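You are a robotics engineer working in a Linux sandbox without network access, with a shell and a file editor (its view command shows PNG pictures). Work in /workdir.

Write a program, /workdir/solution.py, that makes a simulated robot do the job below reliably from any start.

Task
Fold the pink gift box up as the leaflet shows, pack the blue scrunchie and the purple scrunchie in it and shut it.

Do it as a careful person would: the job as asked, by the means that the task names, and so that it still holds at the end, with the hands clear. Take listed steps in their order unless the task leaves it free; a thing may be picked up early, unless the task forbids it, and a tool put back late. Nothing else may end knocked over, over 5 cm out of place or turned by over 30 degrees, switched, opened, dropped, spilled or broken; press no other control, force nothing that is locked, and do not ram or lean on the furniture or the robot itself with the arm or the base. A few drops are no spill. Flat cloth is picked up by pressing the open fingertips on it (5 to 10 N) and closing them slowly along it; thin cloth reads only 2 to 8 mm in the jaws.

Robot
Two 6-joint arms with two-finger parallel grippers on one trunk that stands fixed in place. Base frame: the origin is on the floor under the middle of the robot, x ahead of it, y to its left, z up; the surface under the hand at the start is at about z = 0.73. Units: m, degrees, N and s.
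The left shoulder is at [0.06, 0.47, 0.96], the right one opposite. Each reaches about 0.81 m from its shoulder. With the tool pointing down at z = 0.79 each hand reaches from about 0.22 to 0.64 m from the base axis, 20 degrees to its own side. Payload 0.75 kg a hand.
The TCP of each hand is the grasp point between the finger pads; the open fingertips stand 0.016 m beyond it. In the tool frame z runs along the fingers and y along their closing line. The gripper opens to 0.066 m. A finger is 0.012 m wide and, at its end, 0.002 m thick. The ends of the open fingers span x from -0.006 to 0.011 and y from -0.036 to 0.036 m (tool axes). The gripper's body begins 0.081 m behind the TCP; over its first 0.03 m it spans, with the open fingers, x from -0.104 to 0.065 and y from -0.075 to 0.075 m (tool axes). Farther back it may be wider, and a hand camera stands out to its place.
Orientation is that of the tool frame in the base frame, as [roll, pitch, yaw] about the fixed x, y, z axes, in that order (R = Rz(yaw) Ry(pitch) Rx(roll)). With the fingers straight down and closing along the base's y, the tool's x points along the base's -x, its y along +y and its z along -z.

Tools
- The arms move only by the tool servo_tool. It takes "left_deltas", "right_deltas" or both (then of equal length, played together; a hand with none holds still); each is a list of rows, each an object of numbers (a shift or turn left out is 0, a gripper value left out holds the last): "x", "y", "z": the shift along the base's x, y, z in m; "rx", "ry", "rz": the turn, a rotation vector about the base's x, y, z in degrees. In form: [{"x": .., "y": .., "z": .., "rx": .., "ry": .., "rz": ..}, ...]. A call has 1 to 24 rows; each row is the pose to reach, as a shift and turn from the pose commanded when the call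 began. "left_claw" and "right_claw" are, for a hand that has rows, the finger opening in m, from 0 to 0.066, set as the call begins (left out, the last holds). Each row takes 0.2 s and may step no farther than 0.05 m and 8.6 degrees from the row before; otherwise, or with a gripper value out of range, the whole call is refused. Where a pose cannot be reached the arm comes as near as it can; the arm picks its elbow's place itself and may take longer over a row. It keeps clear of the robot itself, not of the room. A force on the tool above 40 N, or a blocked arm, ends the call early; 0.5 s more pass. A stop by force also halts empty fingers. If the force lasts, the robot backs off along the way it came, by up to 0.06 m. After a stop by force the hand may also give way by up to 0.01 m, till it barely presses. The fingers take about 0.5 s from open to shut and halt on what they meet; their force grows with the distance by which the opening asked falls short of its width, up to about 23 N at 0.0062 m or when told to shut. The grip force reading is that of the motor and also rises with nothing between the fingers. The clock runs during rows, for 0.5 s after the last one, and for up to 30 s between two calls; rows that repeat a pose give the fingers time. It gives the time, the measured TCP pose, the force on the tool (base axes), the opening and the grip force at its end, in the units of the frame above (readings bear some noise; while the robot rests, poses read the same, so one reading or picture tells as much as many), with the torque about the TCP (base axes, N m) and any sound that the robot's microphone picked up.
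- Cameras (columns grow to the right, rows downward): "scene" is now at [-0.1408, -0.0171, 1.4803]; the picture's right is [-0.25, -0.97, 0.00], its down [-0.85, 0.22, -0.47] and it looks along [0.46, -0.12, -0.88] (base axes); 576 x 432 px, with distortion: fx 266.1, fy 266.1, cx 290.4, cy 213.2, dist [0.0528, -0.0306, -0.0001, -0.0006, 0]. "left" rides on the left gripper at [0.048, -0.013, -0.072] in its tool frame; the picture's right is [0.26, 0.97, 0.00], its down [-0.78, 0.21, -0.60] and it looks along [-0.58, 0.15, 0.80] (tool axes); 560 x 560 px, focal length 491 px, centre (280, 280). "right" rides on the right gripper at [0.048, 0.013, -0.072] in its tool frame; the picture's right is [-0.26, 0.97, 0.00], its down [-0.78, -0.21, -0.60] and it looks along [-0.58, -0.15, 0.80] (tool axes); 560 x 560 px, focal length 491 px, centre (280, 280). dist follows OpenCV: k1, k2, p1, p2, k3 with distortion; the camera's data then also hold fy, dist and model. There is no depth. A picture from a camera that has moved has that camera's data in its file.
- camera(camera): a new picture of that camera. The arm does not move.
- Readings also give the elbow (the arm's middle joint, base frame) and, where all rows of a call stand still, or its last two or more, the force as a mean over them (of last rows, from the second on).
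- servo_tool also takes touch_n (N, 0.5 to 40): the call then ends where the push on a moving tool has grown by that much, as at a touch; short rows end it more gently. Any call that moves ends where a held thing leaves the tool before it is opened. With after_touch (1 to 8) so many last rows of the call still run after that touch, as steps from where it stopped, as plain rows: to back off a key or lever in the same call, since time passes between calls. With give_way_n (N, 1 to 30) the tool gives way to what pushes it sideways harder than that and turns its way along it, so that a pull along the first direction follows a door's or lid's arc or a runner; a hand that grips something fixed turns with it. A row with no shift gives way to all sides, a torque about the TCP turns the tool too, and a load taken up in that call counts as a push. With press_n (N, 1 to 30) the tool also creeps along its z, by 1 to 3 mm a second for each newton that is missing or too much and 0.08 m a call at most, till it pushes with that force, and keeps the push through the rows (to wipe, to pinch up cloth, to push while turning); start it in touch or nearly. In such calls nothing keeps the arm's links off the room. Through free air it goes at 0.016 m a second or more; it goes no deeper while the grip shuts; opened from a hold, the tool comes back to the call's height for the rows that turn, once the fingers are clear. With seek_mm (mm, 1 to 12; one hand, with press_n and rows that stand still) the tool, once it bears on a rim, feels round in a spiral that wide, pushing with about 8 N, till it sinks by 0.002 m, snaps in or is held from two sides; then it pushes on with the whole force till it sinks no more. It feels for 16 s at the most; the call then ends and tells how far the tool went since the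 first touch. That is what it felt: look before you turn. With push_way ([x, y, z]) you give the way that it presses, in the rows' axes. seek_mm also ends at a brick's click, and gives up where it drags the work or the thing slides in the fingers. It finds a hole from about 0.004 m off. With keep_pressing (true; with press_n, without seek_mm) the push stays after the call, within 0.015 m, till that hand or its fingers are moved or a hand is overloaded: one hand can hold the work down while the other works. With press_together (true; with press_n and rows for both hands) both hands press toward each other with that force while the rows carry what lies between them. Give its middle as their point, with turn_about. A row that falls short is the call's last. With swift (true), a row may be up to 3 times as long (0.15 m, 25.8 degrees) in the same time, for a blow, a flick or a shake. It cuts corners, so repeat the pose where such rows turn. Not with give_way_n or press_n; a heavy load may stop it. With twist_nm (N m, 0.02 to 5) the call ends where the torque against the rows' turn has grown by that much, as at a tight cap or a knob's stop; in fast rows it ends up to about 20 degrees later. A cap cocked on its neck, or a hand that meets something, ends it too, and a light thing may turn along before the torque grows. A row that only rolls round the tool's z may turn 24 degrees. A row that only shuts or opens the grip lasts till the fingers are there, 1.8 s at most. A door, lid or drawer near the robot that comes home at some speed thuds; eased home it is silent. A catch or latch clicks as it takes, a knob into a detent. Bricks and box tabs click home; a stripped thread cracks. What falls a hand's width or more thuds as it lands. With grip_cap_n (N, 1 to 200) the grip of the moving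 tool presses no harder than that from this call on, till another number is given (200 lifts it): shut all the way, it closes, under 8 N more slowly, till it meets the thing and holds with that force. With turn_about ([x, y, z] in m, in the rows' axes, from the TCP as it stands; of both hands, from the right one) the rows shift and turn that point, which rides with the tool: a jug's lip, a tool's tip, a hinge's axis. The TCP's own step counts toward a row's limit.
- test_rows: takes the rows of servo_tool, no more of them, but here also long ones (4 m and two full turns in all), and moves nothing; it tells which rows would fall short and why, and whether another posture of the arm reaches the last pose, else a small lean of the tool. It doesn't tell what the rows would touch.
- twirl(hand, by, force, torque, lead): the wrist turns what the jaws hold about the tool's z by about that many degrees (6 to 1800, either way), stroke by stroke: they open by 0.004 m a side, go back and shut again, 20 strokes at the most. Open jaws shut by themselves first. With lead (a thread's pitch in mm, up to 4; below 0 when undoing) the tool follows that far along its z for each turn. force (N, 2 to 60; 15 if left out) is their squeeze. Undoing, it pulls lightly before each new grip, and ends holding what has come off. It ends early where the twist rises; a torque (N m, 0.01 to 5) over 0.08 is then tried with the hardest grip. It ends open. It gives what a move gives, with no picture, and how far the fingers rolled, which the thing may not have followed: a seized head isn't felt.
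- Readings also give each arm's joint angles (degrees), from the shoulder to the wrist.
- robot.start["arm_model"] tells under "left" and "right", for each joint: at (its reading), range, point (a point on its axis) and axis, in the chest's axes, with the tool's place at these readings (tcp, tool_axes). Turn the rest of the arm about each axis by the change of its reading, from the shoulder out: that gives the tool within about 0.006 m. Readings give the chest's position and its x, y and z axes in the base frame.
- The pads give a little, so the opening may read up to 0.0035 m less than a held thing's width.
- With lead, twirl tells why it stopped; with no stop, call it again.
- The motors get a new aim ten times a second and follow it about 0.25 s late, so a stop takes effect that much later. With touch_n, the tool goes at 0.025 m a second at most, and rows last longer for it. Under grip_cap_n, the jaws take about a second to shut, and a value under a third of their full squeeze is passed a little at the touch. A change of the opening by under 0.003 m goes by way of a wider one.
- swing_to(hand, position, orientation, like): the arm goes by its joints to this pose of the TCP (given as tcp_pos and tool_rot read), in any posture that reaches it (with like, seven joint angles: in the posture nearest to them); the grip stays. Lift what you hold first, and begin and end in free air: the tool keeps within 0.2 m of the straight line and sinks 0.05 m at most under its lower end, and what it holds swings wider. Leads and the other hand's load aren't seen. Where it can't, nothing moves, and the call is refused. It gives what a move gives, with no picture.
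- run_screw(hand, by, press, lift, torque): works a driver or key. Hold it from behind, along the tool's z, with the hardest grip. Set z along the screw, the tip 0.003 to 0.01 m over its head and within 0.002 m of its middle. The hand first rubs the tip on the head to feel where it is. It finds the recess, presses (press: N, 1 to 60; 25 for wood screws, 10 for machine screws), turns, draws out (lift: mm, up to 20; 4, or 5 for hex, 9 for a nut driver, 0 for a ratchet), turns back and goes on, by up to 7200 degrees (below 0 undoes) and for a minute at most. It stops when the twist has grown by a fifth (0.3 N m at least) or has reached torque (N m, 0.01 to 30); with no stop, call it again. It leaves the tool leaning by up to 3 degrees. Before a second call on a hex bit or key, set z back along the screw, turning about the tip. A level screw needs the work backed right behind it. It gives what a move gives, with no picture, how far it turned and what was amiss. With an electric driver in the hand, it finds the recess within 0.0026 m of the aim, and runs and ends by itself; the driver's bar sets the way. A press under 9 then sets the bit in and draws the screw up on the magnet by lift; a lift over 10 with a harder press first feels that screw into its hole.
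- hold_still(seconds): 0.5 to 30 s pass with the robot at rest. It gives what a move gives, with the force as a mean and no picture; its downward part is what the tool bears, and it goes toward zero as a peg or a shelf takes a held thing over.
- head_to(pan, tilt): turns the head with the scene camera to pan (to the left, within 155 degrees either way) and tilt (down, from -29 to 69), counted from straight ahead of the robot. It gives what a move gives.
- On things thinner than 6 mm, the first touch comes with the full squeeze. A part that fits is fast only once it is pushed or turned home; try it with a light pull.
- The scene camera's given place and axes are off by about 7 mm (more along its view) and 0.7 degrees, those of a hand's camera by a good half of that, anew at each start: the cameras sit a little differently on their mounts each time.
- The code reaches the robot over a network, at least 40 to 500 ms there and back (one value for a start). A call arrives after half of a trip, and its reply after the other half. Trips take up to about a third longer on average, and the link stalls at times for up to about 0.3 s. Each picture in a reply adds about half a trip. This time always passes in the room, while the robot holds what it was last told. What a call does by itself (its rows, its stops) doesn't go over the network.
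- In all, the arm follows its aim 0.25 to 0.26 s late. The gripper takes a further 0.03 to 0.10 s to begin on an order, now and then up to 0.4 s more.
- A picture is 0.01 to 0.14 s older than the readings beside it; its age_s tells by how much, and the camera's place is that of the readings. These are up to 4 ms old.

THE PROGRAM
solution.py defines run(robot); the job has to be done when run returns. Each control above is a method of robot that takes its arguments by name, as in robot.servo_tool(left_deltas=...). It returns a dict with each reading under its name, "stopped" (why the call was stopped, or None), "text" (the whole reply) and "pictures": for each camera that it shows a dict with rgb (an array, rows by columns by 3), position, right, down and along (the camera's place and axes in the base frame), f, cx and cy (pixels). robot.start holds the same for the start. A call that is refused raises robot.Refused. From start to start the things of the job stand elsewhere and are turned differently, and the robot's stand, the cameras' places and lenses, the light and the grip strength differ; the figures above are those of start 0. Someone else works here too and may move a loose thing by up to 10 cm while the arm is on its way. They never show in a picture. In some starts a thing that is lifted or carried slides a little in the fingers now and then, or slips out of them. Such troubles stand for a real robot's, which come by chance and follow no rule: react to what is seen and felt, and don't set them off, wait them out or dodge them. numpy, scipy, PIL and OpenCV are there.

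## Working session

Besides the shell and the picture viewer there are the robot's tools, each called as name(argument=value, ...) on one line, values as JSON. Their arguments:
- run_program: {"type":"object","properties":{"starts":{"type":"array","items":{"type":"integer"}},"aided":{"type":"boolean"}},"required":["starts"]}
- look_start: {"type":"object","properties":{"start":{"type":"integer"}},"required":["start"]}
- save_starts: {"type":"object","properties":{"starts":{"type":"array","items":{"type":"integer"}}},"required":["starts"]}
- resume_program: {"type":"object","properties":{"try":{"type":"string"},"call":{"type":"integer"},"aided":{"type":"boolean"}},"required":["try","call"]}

Start 0 reads:
t: 0.0
left_tcp_pos: [0.3285, 0.1322, 1.0064]
left_tool_rot: [179.3, -0.5, 179.9]
left_contact_force: [-0.1, -0.2, -0.4]
left_moment: [-0.01, -0.02, 0.02]
left_width: 0.066
left_grip_force: 0.0
left_joint angles: [51.6, 15.2, 0.0, 80.2, 0.0, 85.5, 51.4]
left_elbow: [0.1448, 0.3638, 1.2341]
right_tcp_pos: [0.4064, -0.2605, 1.0202]
right_tool_rot: [-179.6, -0.6, -179.9]
right_contact_force: [0.2, 0.3, -0.5]
right_moment: [-0.03, -0.01, -0.01]
right_width: 0.066
right_grip_force: 0.1
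right_joint angles: [31.2, 9.6, 0.0, 85.4, 0.0, 85.8, 31.1]
right_elbow: [0.153, -0.4141, 1.246]
chest position: [-0.0, -0.0, 0.96]
chest axes: [[1.0, -0.0002, 0.0], [0.0002, 1.0, 0.0], [0.0, 0.0, 1.0]]
head pan, tilt: [-14.4, 61.8]
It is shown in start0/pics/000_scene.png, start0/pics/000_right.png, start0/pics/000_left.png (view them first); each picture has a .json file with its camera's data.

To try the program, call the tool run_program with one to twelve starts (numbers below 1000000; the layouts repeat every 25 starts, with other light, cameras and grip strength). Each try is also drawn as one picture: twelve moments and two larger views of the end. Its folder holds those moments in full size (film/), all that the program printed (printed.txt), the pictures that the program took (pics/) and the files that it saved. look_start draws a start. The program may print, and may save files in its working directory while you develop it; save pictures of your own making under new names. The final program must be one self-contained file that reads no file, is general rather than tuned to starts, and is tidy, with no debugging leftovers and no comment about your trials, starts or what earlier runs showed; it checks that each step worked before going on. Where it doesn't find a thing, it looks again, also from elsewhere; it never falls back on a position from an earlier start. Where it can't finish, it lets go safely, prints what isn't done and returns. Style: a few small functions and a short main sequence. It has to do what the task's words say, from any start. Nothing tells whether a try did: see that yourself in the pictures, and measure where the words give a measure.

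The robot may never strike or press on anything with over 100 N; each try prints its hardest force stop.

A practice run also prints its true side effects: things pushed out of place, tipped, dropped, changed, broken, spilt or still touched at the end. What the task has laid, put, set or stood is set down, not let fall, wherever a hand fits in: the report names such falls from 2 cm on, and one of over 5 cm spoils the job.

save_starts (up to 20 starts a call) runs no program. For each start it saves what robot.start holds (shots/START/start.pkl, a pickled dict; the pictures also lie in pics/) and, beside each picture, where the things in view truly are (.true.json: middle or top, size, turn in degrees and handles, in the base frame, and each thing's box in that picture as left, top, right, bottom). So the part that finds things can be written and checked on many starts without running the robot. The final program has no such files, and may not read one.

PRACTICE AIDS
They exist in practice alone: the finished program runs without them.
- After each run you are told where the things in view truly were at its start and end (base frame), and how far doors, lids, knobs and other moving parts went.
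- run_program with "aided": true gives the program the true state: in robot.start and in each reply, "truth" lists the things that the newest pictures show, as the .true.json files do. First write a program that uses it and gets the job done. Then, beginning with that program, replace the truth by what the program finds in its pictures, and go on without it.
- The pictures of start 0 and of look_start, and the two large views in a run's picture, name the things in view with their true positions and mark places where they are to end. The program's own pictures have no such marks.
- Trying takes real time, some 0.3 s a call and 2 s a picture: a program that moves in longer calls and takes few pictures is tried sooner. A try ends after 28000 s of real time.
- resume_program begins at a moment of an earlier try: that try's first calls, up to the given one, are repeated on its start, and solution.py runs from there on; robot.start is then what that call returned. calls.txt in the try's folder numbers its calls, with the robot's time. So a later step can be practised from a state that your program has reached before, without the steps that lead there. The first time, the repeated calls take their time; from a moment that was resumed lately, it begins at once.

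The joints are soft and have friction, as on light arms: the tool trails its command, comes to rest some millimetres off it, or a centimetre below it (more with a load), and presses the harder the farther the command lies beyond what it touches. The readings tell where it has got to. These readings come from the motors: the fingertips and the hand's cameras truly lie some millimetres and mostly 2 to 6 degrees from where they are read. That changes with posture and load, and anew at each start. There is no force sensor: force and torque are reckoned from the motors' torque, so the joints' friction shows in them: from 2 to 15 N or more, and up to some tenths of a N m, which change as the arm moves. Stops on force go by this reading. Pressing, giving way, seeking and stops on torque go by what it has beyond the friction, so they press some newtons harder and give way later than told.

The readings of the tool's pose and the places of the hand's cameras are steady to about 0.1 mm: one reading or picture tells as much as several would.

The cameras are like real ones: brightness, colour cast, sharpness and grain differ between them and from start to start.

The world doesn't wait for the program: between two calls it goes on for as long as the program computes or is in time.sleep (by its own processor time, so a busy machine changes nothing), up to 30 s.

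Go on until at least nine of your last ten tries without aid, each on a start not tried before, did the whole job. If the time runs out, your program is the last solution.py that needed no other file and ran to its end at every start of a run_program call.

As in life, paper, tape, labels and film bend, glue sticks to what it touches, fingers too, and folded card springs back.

```bash
cd /workdir; ls -laR . | head -50; cat start0/pics/*.json; nproc; free -g; python3 -V
```

```text
.:
total 16
drwxr-xr-x  4 agent agent 4096 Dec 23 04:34 .
drwxr-xr-x 22 root  root  4096 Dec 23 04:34 ..
drwxr-xr-x  2 agent agent 4096 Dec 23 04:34 pics
drwxr-xr-x  3 agent agent 4096 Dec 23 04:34 start0

./pics:
total 8
drwxr-xr-x 2 agent agent 4096 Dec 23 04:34 .
drwxr-xr-x 4 agent agent 4096 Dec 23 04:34 ..

./start0:
total 12
drwxr-xr-x 3 agent agent 4096 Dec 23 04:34 .
drwxr-xr-x 4 agent agent 4096 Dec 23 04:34 ..
drwxr-xr-x 2 agent agent 4096 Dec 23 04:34 pics

./start0/pics:
total 1136
drwxr-xr-x 2 agent agent   4096 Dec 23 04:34 .
drwxr-xr-x 3 agent agent   4096 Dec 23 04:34 ..
-rw-r--r-- 1 agent agent    196 Jan  1  1970 000_left.json
-rw-r--r-- 1 agent agent 338619 Jan  1  1970 000_left.png
-rw-r--r-- 1 agent agent    198 Jan  1  1970 000_right.json
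-rw-r--r-- 1 agent agent 459217 Jan  1  1970 000_right.png
-rw-r--r-- 1 agent agent    280 Jan  1  1970 000_scene.json
-rw-r--r-- 1 agent agent 336113 Jan  1  1970 000_scene.png
{"position": [0.2806, 0.119, 1.0789], "right": [-0.2549, 0.9669, 0.0139], "down": [0.781, 0.1974, 0.5925], "along": [0.5702, 0.1619, -0.8054], "f": 491.2, "cx": 280.0, "cy": 280.0, "age_s": 0.031}{"position": [0.3592, -0.2468, 1.0914], "right": [0.2545, 0.967, -0.0098], "down": [0.7819, -0.1999, 0.5905], "along": [0.5691, -0.158, -0.807], "f": 491.2, "cx": 280.0, "cy": 280.0, "age_s": 0.017}{"position": [-0.1408, -0.0171, 1.4803], "right": [-0.2497, -0.9683, 0.0], "down": [-0.8534, 0.2201, -0.4725], "along": [0.4575, -0.118, -0.8813], "f": 266.1, "cx": 290.4, "cy": 213.2, "fy": 266.1, "dist": [0.0528, -0.0306, -0.0001, -0.0006, 0], "model": "radial", "age_s": 0.037}2
               total        used        free      shared  buff/cache   available
Mem:               3           0           3           0           0           3
Swap:              0           0           0
Python 3.13.15
```

View /workdir/start0/pics/000_scene.png

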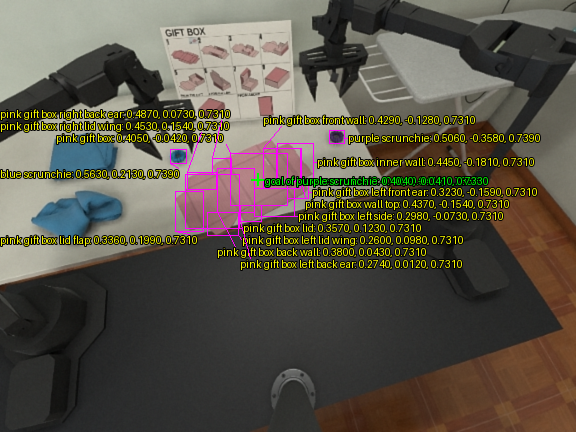

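View /workdir/start0/pics/000_right.png

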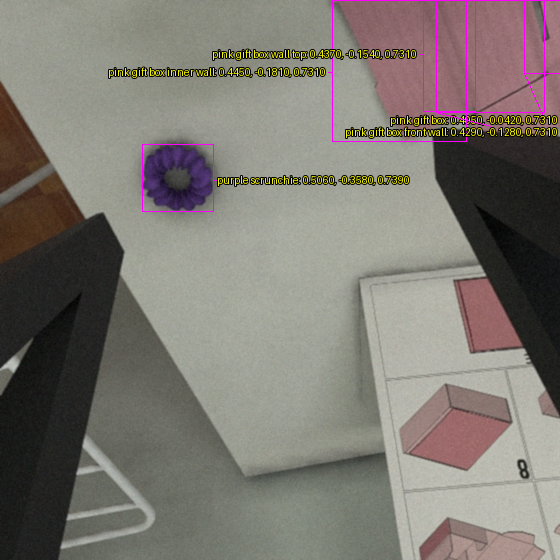

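View /workdir/start0/pics/000_left.png

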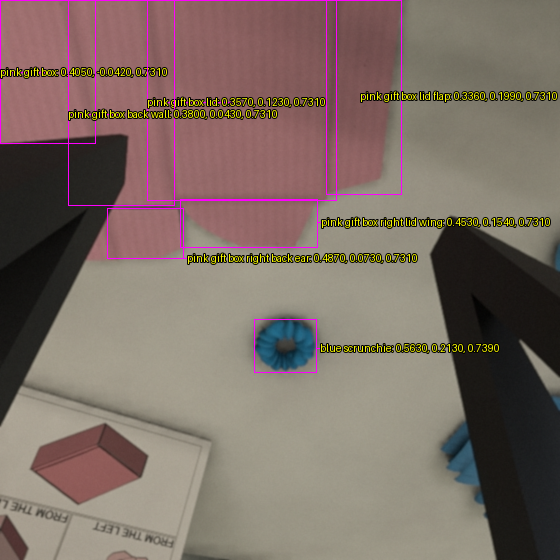

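save_starts(starts=[0,1,2,3,4,5,6,7,8,9,10,11])

```text
shots/0: start.pkl, pics/000_scene.true.json, pics/000_right.true.json, pics/000_left.true.json
shots/1: start.pkl, pics/000_scene.true.json, pics/000_right.true.json, pics/000_left.true.json
shots/2: start.pkl, pics/000_scene.true.json, pics/000_right.true.json, pics/000_left.true.json
shots/3: start.pkl, pics/000_scene.true.json, pics/000_right.true.json, pics/000_left.true.json
shots/4: start.pkl, pics/000_scene.true.json, pics/000_right.true.json, pics/000_left.true.json
shots/5: start.pkl, pics/000_scene.true.json, pics/000_right.true.json, pics/000_left.true.json
shots/6: start.pkl, pics/000_scene.true.json, pics/000_right.true.json, pics/000_left.true.json
shots/7: start.pkl, pics/000_scene.true.json, pics/000_right.true.json, pics/000_left.true.json
shots/8: start.pkl, pics/000_scene.true.json, pics/000_right.true.json, pics/000_left.true.json
shots/9: start.pkl, pics/000_scene.true.json, pics/000_right.true.json, pics/000_left.true.json
shots/10: start.pkl, pics/000_scene.true.json, pics/000_right.true.json, pics/000_left.true.json
shots/11: start.pkl, pics/000_scene.true.json, pics/000_right.true.json, pics/000_left.true.json
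```

```bash
cd /workdir; ls shots/0 shots/0/pics; cat shots/0/pics/000_scene.true.json; echo; python3 -c "
import pickle
s=pickle.load(open('shots/0/start.pkl','rb'))
for k,v in s.items():
    if k!='pictures': print(k,':',v)
for k,v in s['pictures'].items(): print(k,{a:(b if a!='rgb' else b.shape) for a,b in v.items()})
"; pip list 2>/dev/null
```

```text
shots/0:
pics
start.pkl

shots/0/pics:
000_left.json
000_left.png
000_left.true.json
000_right.json
000_right.png
000_right.true.json
000_scene.json
000_scene.png
000_scene.true.json
{"time_s": 0.0, "things": [{"name": "pink gift box", "centre": [0.405, -0.042, 0.731], "size": [0.173, 0.128, 0.003], "yaw": 16.0, "tilt": 0, "foot_top_z": [0.73, 0.733], "box": [230, 153, 287, 205]}, {"name": "blue scrunchie", "centre": [0.563, 0.213, 0.739], "size": [0.057, 0.057, 0.019], "yaw": -127.0, "tilt": 0, "foot_top_z": [0.73, 0.749], "box": [170, 149, 186, 163]}, {"name": "pink gift box inside", "top": [0.404, -0.041, 0.733], "size": [0.146, 0.091], "yaw": 16.0}, {"name": "purple scrunchie", "centre": [0.506, -0.358, 0.739], "size": [0.057, 0.057, 0.019], "yaw": -65.0, "tilt": 0, "foot_top_z": [0.73, 0.749], "box": [329, 130, 344, 143]}, {"name": "pink gift box lid", "centre": [0.357, 0.123, 0.731], "moves": "turns", "axis": [0.96, 0.28, 0.0], "pivot": [0.374, 0.066, 0.731], "now": -0.0, "shut_open": [90.0, 0.0], "box": [185, 174, 239, 228]}, {"name": "pink gift box lid flap", "centre": [0.336, 0.199, 0.731], "handles": [[0.332, 0.212, 0.731]], "moves": "turns", "axis": [0.96, 0.28, 0.0], "pivot": [0.341, 0.18, 0.731], "now": 0.0, "shut_open": [90.0, 0.0], "box": [175, 191, 203, 231]}, {"name": "pink gift box left lid wing", "centre": [0.26, 0.098, 0.731], "handles": [[0.243, 0.105, 0.731]], "moves": "turns", "axis": [-0.28, 0.96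, 0.0], "pivot": [0.279, 0.101, 0.731], "now": 0.0, "shut_open": [90.0, 0.0], "box": [207, 212, 238, 235]}, {"name": "pink gift box back wall", "centre": [0.38, 0.043, 0.731], "moves": "turns", "axis": [0.96, 0.28, 0.0], "pivot": [0.387, 0.019, 0.731], "now": -0.0, "shut_open": [90.0, 0.0], "box": [217, 168, 254, 212]}, {"name": "pink gift box inner wall", "centre": [0.445, -0.181, 0.731], "handles": [[0.449, -0.196, 0.731]], "moves": "turns", "axis": [-0.96, -0.28, 0.0], "pivot": [0.438, -0.158, 0.731], "now": -0.0, "shut_open": [90.0, 0.0], "box": [277, 143, 313, 180]}, {"name": "pink gift box right lid wing", "centre": [0.453, 0.154, 0.731], "handles": [[0.464, 0.169, 0.731]], "moves": "turns", "axis": [0.28, -0.96, 0.0], "pivot": [0.436, 0.146, 0.731], "now": 0.0, "shut_open": [90.0, 0.0], "box": [187, 172, 216, 189]}, {"name": "pink gift box wall top", "centre": [0.437, -0.154, 0.731], "moves": "turns", "axis": [-0.96, -0.28, 0.0], "pivot": [0.436, -0.151, 0.731], "now": -0.0, "shut_open": [90.0, 0.0], "box": [276, 148, 301, 180]}, {"name": "pink gift box left back ear", "centre": [0.274, 0.012, 0.731], "handles": [[0.278, 0.035, 0.731]], "moves": "turns", "axis": [0.96, 0.28, 0.0], "pivot": [0.281, -0.015, 0.731], "now": 0.0, "shut_open": [90.0, 0.0], "box": [240, 205, 261, 221]}, {"name": "pink gift box left front ear", "centre": [0.323, -0.159, 0.731], "handles": [[0.339, -0.178, 0.731]], "moves": "turns", "axis": [-0.96, -0.28, 0.0], "pivot": [0.314, -0.131, 0.731], "now": -0.0, "shut_open": [90.0, 0.0], "box": [287, 181, 308, 198]}, {"name": "pink gift box front wall", "centre": [0.429, -0.128, 0.731], "moves": "turns", "axis": [-0.96, -0.28, 0.0], "pivot": [0.423, -0.104, 0.731], "now": -0.0, "shut_open": [90.0, 0.0], "box": [263, 148, 300, 188]}, {"name": "pink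 gift box right back ear", "centre": [0.487, 0.073, 0.731], "handles": [[0.477, 0.092, 0.731]], "moves": "turns", "axis": [0.96, 0.28, 0.0], "pivot": [0.496, 0.047, 0.731], "now": 0.0, "shut_open": [90.0, 0.0], "box": [212, 158, 231, 174]}, {"name": "pink gift box left side", "centre": [0.298, -0.073, 0.731], "moves": "turns", "axis": [-0.28, 0.96, 0.0], "pivot": [0.322, -0.066, 0.731], "now": -0.0, "shut_open": [90.0, 0.0], "box": [254, 188, 294, 216]}]}
stopped : None
text : t: 0.0
left_tcp_pos: [0.3285, 0.1322, 1.0064]
left_tool_rot: [179.3, -0.5, 179.9]
left_contact_force: [-0.1, -0.2, -0.4]
left_moment: [-0.01, -0.02, 0.02]
left_width: 0.066
left_grip_force: 0.0
left_joint angles: [51.6, 15.2, 0.0, 80.2, 0.0, 85.5, 51.4]
left_elbow: [0.1448, 0.3638, 1.2341]
right_tcp_pos: [0.4064, -0.2605, 1.0202]
right_tool_rot: [-179.6, -0.6, -179.9]
right_contact_force: [0.2, 0.3, -0.5]
right_moment: [-0.03, -0.01, -0.01]
right_width: 0.066
right_grip_force: 0.1
right_joint angles: [31.2, 9.6, 0.0, 85.4, 0.0, 85.8, 31.1]
right_elbow: [0.153, -0.4141, 1.246]
chest position: [-0.0, -0.0, 0.96]
chest axes: [[1.0, -0.0002, 0.0], [0.0002, 1.0, 0.0], [0.0, 0.0, 1.0]]
head pan, tilt: [-14.4, 61.8]
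t : 0.0
left_tcp_pos : [0.3285, 0.1322, 1.0064]
left_tool_rot : [179.3, -0.5, 179.9]
left_contact_force : [-0.1, -0.2, -0.4]
left_moment : [-0.01, -0.02, 0.02]
left_width : 0.066
left_grip_force : 0.0
left_joint angles : [51.6, 15.2, 0.0, 80.2, 0.0, 85.5, 51.4]
left_elbow : [0.1448, 0.3638, 1.2341]
right_tcp_pos : [0.4064, -0.2605, 1.0202]
right_tool_rot : [-179.6, -0.6, -179.9]
right_contact_force : [0.2, 0.3, -0.5]
right_moment : [-0.03, -0.01, -0.01]
right_width : 0.066
right_grip_force : 0.1
right_joint angles : [31.2, 9.6, 0.0, 85.4, 0.0, 85.8, 31.1]
right_elbow : [0.153, -0.4141, 1.246]
chest position : [-0.0, -0.0, 0.96]
chest axes : [[1.0, -0.0002, 0.0], [0.0002, 1.0, 0.0], [0.0, 0.0, 1.0]]
head pan, tilt : [-14.4, 61.8]
arm_model : {'left': {'at': [51.55, 15.15, 0.0, 80.2, -0.04, 85.53, 51.42], 'range': [[-175.0, 175.0], [-104.0, 70.0], [0.0, 0.0], [2.0, 178.0], [-175.0, 175.0], [-105.0, 126.0], [-175.0, 175.0]], 'point': [[0.06, 0.47, -0.048], [0.06, 0.47, 0.0], [0.06, 0.47, 0.0], [0.1445, 0.3636, 0.274], [0.2683, 0.2076, 0.2553], [0.3302, 0.1296, 0.246], [0.3293, 0.1309, 0.1413]], 'axis': [[0.0, 0.0, -1.0], [0.7832, 0.6218, 0.0], [0.0, 0.0, 0.0], [0.7832, 0.6218, 0.0], [-0.6191, 0.7798, 0.0934], [0.7832, 0.6217, 0.0006], [0.0091, -0.0125, 0.9999]], 'slides': [False, False, False, False, False, False, False], 'tcp': [0.3285, 0.1321, 0.0463], 'tool_axes': [[-1.0, 0.0015, 0.0084], [0.0016, 0.9999, 0.0125], [-0.0083, 0.0125, -0.9999]]}, 'right': {'at': [31.23, 9.57, 0.0, 85.37, -0.04, 85.78, 31.11], 'range': [[-175.0, 175.0], [-104.0, 70.0], [0.0, 0.0], [2.0, 178.0], [-175.0, 175.0], [-105.0, 126.0], [-175.0, 175.0]], 'point': [[0.06, -0.47, -0.0481], [0.06, -0.47, 0.0], [0.06, -0.47, 0.0], [0.1529, -0.4137, 0.2859], [0.3233, -0.3104, 0.2687], [0.4085, -0.2587, 0.26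], [0.4074, -0.2595, 0.1553]], 'axis': [[0.0, 0.0, 1.0], [-0.5185, 0.8551, 0.0], [0.0, 0.0, 0.0], [-0.5185, 0.8551, 0.0], [0.8519, 0.5165, -0.0862], [-0.5185, 0.8551, -0.0007], [-0.0104, -0.0072, -0.9999]], 'slides': [False, False, False, False, False, False, False], 'tcp': [0.4064, -0.2602, 0.0603], 'tool_axes': [[-1.0, -0.0013, 0.0097], [-0.0014, 1.0, -0.0072], [-0.0096, -0.0072, -0.9999]]}}
scene {'position': array([-0.1408, -0.0171,  1.4803]), 'right': array([-0.2497, -0.9683,  0.    ]), 'down': array([-0.8534,  0.2201, -0.4725]), 'along': array([ 0.4575, -0.118 , -0.8813]), 'f': 266.1, 'cx': 290.4, 'cy': 213.2, 'fy': 266.1, 'dist': array([ 0.0528, -0.0306, -0.0001, -0.0006,  0.    ]), 'model': 'radial', 'age_s': 0.037, 'rgb': (432, 576, 3)}
right {'position': array([ 0.3592, -0.2468,  1.0914]), 'right': array([ 0.2545,  0.967 , -0.0098]), 'down': array([ 0.7819, -0.1999,  0.5905]), 'along': array([ 0.5691, -0.158 , -0.807 ]), 'f': 491.2, 'cx': 280.0, 'cy': 280.0, 'age_s': 0.017, 'rgb': (560, 560, 3)}
left {'position': array([0.2806, 0.119 , 1.0789]), 'right': array([-0.2549,  0.9669,  0.0139]), 'down': array([0.781 , 0.1974, 0.5925]), 'along': array([ 0.5702,  0.1619, -0.8054]), 'f': 491.2, 'cx': 280.0, 'cy': 280.0, 'age_s': 0.031, 'rgb': (560, 560, 3)}
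```

save_starts(starts=[12,13,14,15,16,17,18,19,20,21,22,23,24])

```text
shots/12: start.pkl, pics/000_scene.true.json, pics/000_right.true.json, pics/000_left.true.json
shots/13: start.pkl, pics/000_scene.true.json, pics/000_right.true.json, pics/000_left.true.json
shots/14: start.pkl, pics/000_scene.true.json, pics/000_right.true.json, pics/000_left.true.json
shots/15: start.pkl, pics/000_scene.true.json, pics/000_right.true.json, pics/000_left.true.json
shots/16: start.pkl, pics/000_scene.true.json, pics/000_right.true.json, pics/000_left.true.json
shots/17: start.pkl, pics/000_scene.true.json, pics/000_right.true.json, pics/000_left.true.json
shots/18: start.pkl, pics/000_scene.true.json, pics/000_right.true.json, pics/000_left.true.json
shots/19: start.pkl, pics/000_scene.true.json, pics/000_right.true.json, pics/000_left.true.json
shots/20: start.pkl, pics/000_scene.true.json, pics/000_right.true.json, pics/000_left.true.json
shots/21: start.pkl, pics/000_scene.true.json, pics/000_right.true.json, pics/000_left.true.json
shots/22: start.pkl, pics/000_scene.true.json, pics/000_right.true.json, pics/000_left.true.json
shots/23: start.pkl, pics/000_scene.true.json, pics/000_right.true.json, pics/000_left.true.json
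shots/24: start.pkl, pics/000_scene.true.json, pics/000_right.true.json, pics/000_left.true.json
```

```bash
cd /workdir; mkdir -p tmp; python3 -c "
import pickle,json,numpy as np,cv2
from PIL import Image
ims=[]
for i in range(25):
    s=pickle.load(open(f'shots/{i}/start.pkl','rb'))
    im=s['pictures']['scene']['rgb'].copy()
    cv2.putText(im,str(i),(10,30),0,1,(255,255,0),2)
    ims.append(im)
    T={}
    for c in ['scene','left','right']:
        for t in json.load(open(f'shots/{i}/pics/000_{c}.true.json'))['things']: T[t['name']]=t
    b=T['pink gift box']
    lid=T.get('pink gift box lid')
    print(i,b['centre'],b['size'],b['yaw'],'lid',lid and lid['centre'],[ (n,T[n]['centre'],T[n]['size']) for n in T if 'scrunchie' in n], [n for n in T if 'pink' not in n and 'scrunchie' not in n],s['head pan, tilt'])
for k in range(0,25,9):
    g=ims[k:k+9]
    while len(g)<9: g.append(ims[0]*0)
    Image.fromarray(np.vstack([np.hstack(g[r*3:r*3+3]) for r in range(3)])).save(f'tmp/m{k}.png')
"
```

```text
0 [0.405, -0.042, 0.731] [0.173, 0.128, 0.003] 16.0 lid [0.357, 0.123, 0.731] [('blue scrunchie', [0.563, 0.213, 0.739], [0.057, 0.057, 0.019]), ('purple scrunchie', [0.506, -0.358, 0.739], [0.057, 0.057, 0.019])] [] [-14.4, 61.8]
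1 [0.421, 0.004, 0.731] [0.173, 0.128, 0.003] 46.0 lid [0.298, 0.124, 0.731] [('blue scrunchie', [0.608, 0.21, 0.739], [0.057, 0.057, 0.019]), ('purple scrunchie', [0.291, -0.216, 0.739], [0.057, 0.057, 0.019])] [] [13.5, 53.6]
2 [0.457, -0.037, 0.731] [0.173, 0.128, 0.003] 17.0 lid None [('blue scrunchie', [0.644, 0.208, 0.739], [0.057, 0.057, 0.019]), ('purple scrunchie', [0.59, -0.32, 0.739], [0.057, 0.057, 0.019])] ['blue shorts'] [7.4, 58.3]
3 [0.387, -0.13, 0.731] [0.173, 0.128, 0.003] 11.0 lid [0.354, 0.039, 0.731] [('blue scrunchie', [0.395, 0.205, 0.739], [0.057, 0.057, 0.019]), ('purple scrunchie', [0.396, -0.389, 0.739], [0.057, 0.057, 0.019])] [] [-22.3, 61.8]
4 [0.296, -0.01, 0.731] [0.173, 0.128, 0.003] 14.0 lid [0.254, 0.157, 0.731] [('blue scrunchie', [0.489, 0.249, 0.739], [0.057, 0.057, 0.019]), ('purple scrunchie', [0.503, -0.227, 0.739], [0.057, 0.057, 0.019])] ['leaflet'] [-13.7, 54.3]
5 [0.462, -0.011, 0.731] [0.173, 0.128, 0.003] 9.0 lid [0.437, 0.16, 0.731] [('blue scrunchie', [0.499, 0.383, 0.739], [0.057, 0.057, 0.019]), ('purple scrunchie', [0.554, -0.27, 0.739], [0.057, 0.057, 0.019])] [] [-1.1, 61.6]
6 [0.414, 0.01, 0.731] [0.173, 0.128, 0.003] -24.0 lid [0.484, 0.167, 0.731] [('blue scrunchie', [0.428, 0.401, 0.739], [0.057, 0.057, 0.019]), ('purple scrunchie', [0.545, -0.28, 0.739], [0.057, 0.057, 0.019])] [] [-3.4, 57.5]
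7 [0.402, -0.063, 0.731] [0.173, 0.128, 0.003] 33.0 lid [0.308, 0.081, 0.731] [('blue scrunchie', [0.48, 0.177, 0.739], [0.057, 0.057, 0.019]), ('purple scrunchie', [0.343, -0.372, 0.739], [0.057, 0.057, 0.019])] [] [2.5, 66.9]
8 [0.424, -0.109, 0.731] [0.173, 0.128, 0.003] -8.0 lid [0.449, 0.061, 0.731] [('blue scrunchie', [0.604, 0.128, 0.739], [0.057, 0.057, 0.019]), ('purple scrunchie', [0.496, -0.373, 0.739], [0.057, 0.057, 0.019])] [] [-22.6, 51.9]
9 [0.432, -0.013, 0.731] [0.173, 0.128, 0.003] 23.0 lid [0.365, 0.146, 0.731] [('blue scrunchie', [0.486, 0.321, 0.739], [0.057, 0.057, 0.019]), ('purple scrunchie', [0.562, -0.31, 0.739], [0.057, 0.057, 0.019])] [] [3.6, 45.8]
10 [0.338, 0.017, 0.731] [0.173, 0.128, 0.003] 42.0 lid [0.223, 0.145, 0.731] [('blue scrunchie', [0.397, 0.248, 0.739], [0.057, 0.057, 0.019]), ('purple scrunchie', [0.369, -0.265, 0.739], [0.057, 0.057, 0.019])] ['leaflet'] [9.0, 47.1]
11 [0.396, -0.097, 0.731] [0.173, 0.128, 0.003] 14.0 lid [0.354, 0.07, 0.731] [('blue scrunchie', [0.481, 0.373, 0.739], [0.057, 0.057, 0.019]), ('purple scrunchie', [0.455, -0.324, 0.739], [0.057, 0.057, 0.019])] [] [-2.1, 50.6]
12 [0.372, 0.119, 0.731] [0.173, 0.128, 0.003] 168.0 lid [0.337, -0.05, 0.731] [('blue scrunchie', [0.441, 0.359, 0.739], [0.057, 0.057, 0.019]), ('purple scrunchie', [0.368, -0.211, 0.739], [0.057, 0.057, 0.019])] [] [15.9, 49.3]
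13 [0.374, -0.03, 0.731] [0.173, 0.128, 0.003] 22.0 lid [0.309, 0.13, 0.731] [('blue scrunchie', [0.311, 0.307, 0.739], [0.057, 0.057, 0.019]), ('purple scrunchie', [0.299, -0.314, 0.739], [0.057, 0.057, 0.019])] ['leaflet'] [-1.0, 59.7]
14 [0.367, -0.076, 0.731] [0.173, 0.128, 0.003] 165.0 lid [0.321, -0.242, 0.731] [('blue scrunchie', [0.441, 0.239, 0.739], [0.057, 0.057, 0.019]), ('purple scrunchie', [0.391, -0.401, 0.739], [0.057, 0.057, 0.019])] ['leaflet'] [-15.4, 46.3]
15 [0.456, 0.099, 0.731] [0.173, 0.128, 0.003] 14.0 lid [0.414, 0.267, 0.731] [('blue scrunchie', [0.621, 0.323, 0.739], [0.057, 0.057, 0.019]), ('purple scrunchie', [0.595, -0.165, 0.739], [0.057, 0.057, 0.019])] [] [6.9, 53.1]
16 [0.317, -0.016, 0.731] [0.173, 0.128, 0.003] 3.0 lid None [('blue scrunchie', [0.571, 0.28, 0.739], [0.057, 0.057, 0.019]), ('purple scrunchie', [0.31, -0.243, 0.739], [0.057, 0.057, 0.019])] ['blue shorts', 'leaflet', 'folded blue shorts'] [-6.3, 63.7]
17 [0.399, -0.029, 0.731] [0.173, 0.128, 0.003] 172.0 lid [0.373, -0.199, 0.731] [('blue scrunchie', [0.441, 0.27, 0.739], [0.057, 0.057, 0.019]), ('purple scrunchie', [0.648, -0.208, 0.739], [0.057, 0.057, 0.019])] [] [6.9, 53.9]
18 [0.434, -0.084, 0.731] [0.173, 0.128, 0.003] 30.0 lid [0.348, 0.065, 0.731] [('blue scrunchie', [0.326, 0.331, 0.739], [0.057, 0.057, 0.019]), ('purple scrunchie', [0.563, -0.293, 0.739], [0.057, 0.057, 0.019])] [] [17.1, 61.2]
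19 [0.343, 0.157, 0.731] [0.173, 0.128, 0.003] -171.0 lid [0.369, -0.013, 0.731] [('blue scrunchie', [0.531, 0.397, 0.739], [0.057, 0.057, 0.019]), ('purple scrunchie', [0.393, -0.177, 0.739], [0.057, 0.057, 0.019])] ['blue shorts'] [18.9, 61.4]
20 [0.395, 0.099, 0.731] [0.173, 0.128, 0.003] -176.0 lid [0.407, -0.073, 0.731] [('blue scrunchie', [0.39, 0.346, 0.739], [0.057, 0.057, 0.019]), ('purple scrunchie', [0.333, -0.274, 0.739], [0.057, 0.057, 0.019])] [] [0.4, 68.0]
21 [0.451, 0.027, 0.731] [0.173, 0.128, 0.003] -15.0 lid [0.496, 0.193, 0.731] [('blue scrunchie', [0.544, 0.462, 0.739], [0.057, 0.057, 0.019]), ('purple scrunchie', [0.334, -0.208, 0.739], [0.057, 0.057, 0.019])] [] [-0.5, 55.9]
22 [0.405, 0.018, 0.731] [0.173, 0.128, 0.003] -19.0 lid [0.46, 0.181, 0.731] [('blue scrunchie', [0.388, 0.351, 0.739], [0.057, 0.057, 0.019]), ('purple scrunchie', [0.43, -0.276, 0.739], [0.057, 0.057, 0.019])] [] [9.9, 66.2]
23 [0.457, 0.003, 0.731] [0.173, 0.128, 0.003] -14.0 lid None [('blue scrunchie', [0.674, 0.277, 0.739], [0.057, 0.057, 0.019]), ('purple scrunchie', [0.36, -0.304, 0.739], [0.057, 0.057, 0.019])] ['blue shorts'] [0.9, 53.4]
24 [0.398, 0.094, 0.731] [0.173, 0.128, 0.003] -172.0 lid [0.423, -0.076, 0.731] [('blue scrunchie', [0.393, 0.399, 0.739], [0.057, 0.057, 0.019]), ('purple scrunchie', [0.378, -0.23, 0.739], [0.057, 0.057, 0.019])] [] [5.0, 59.3]
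```

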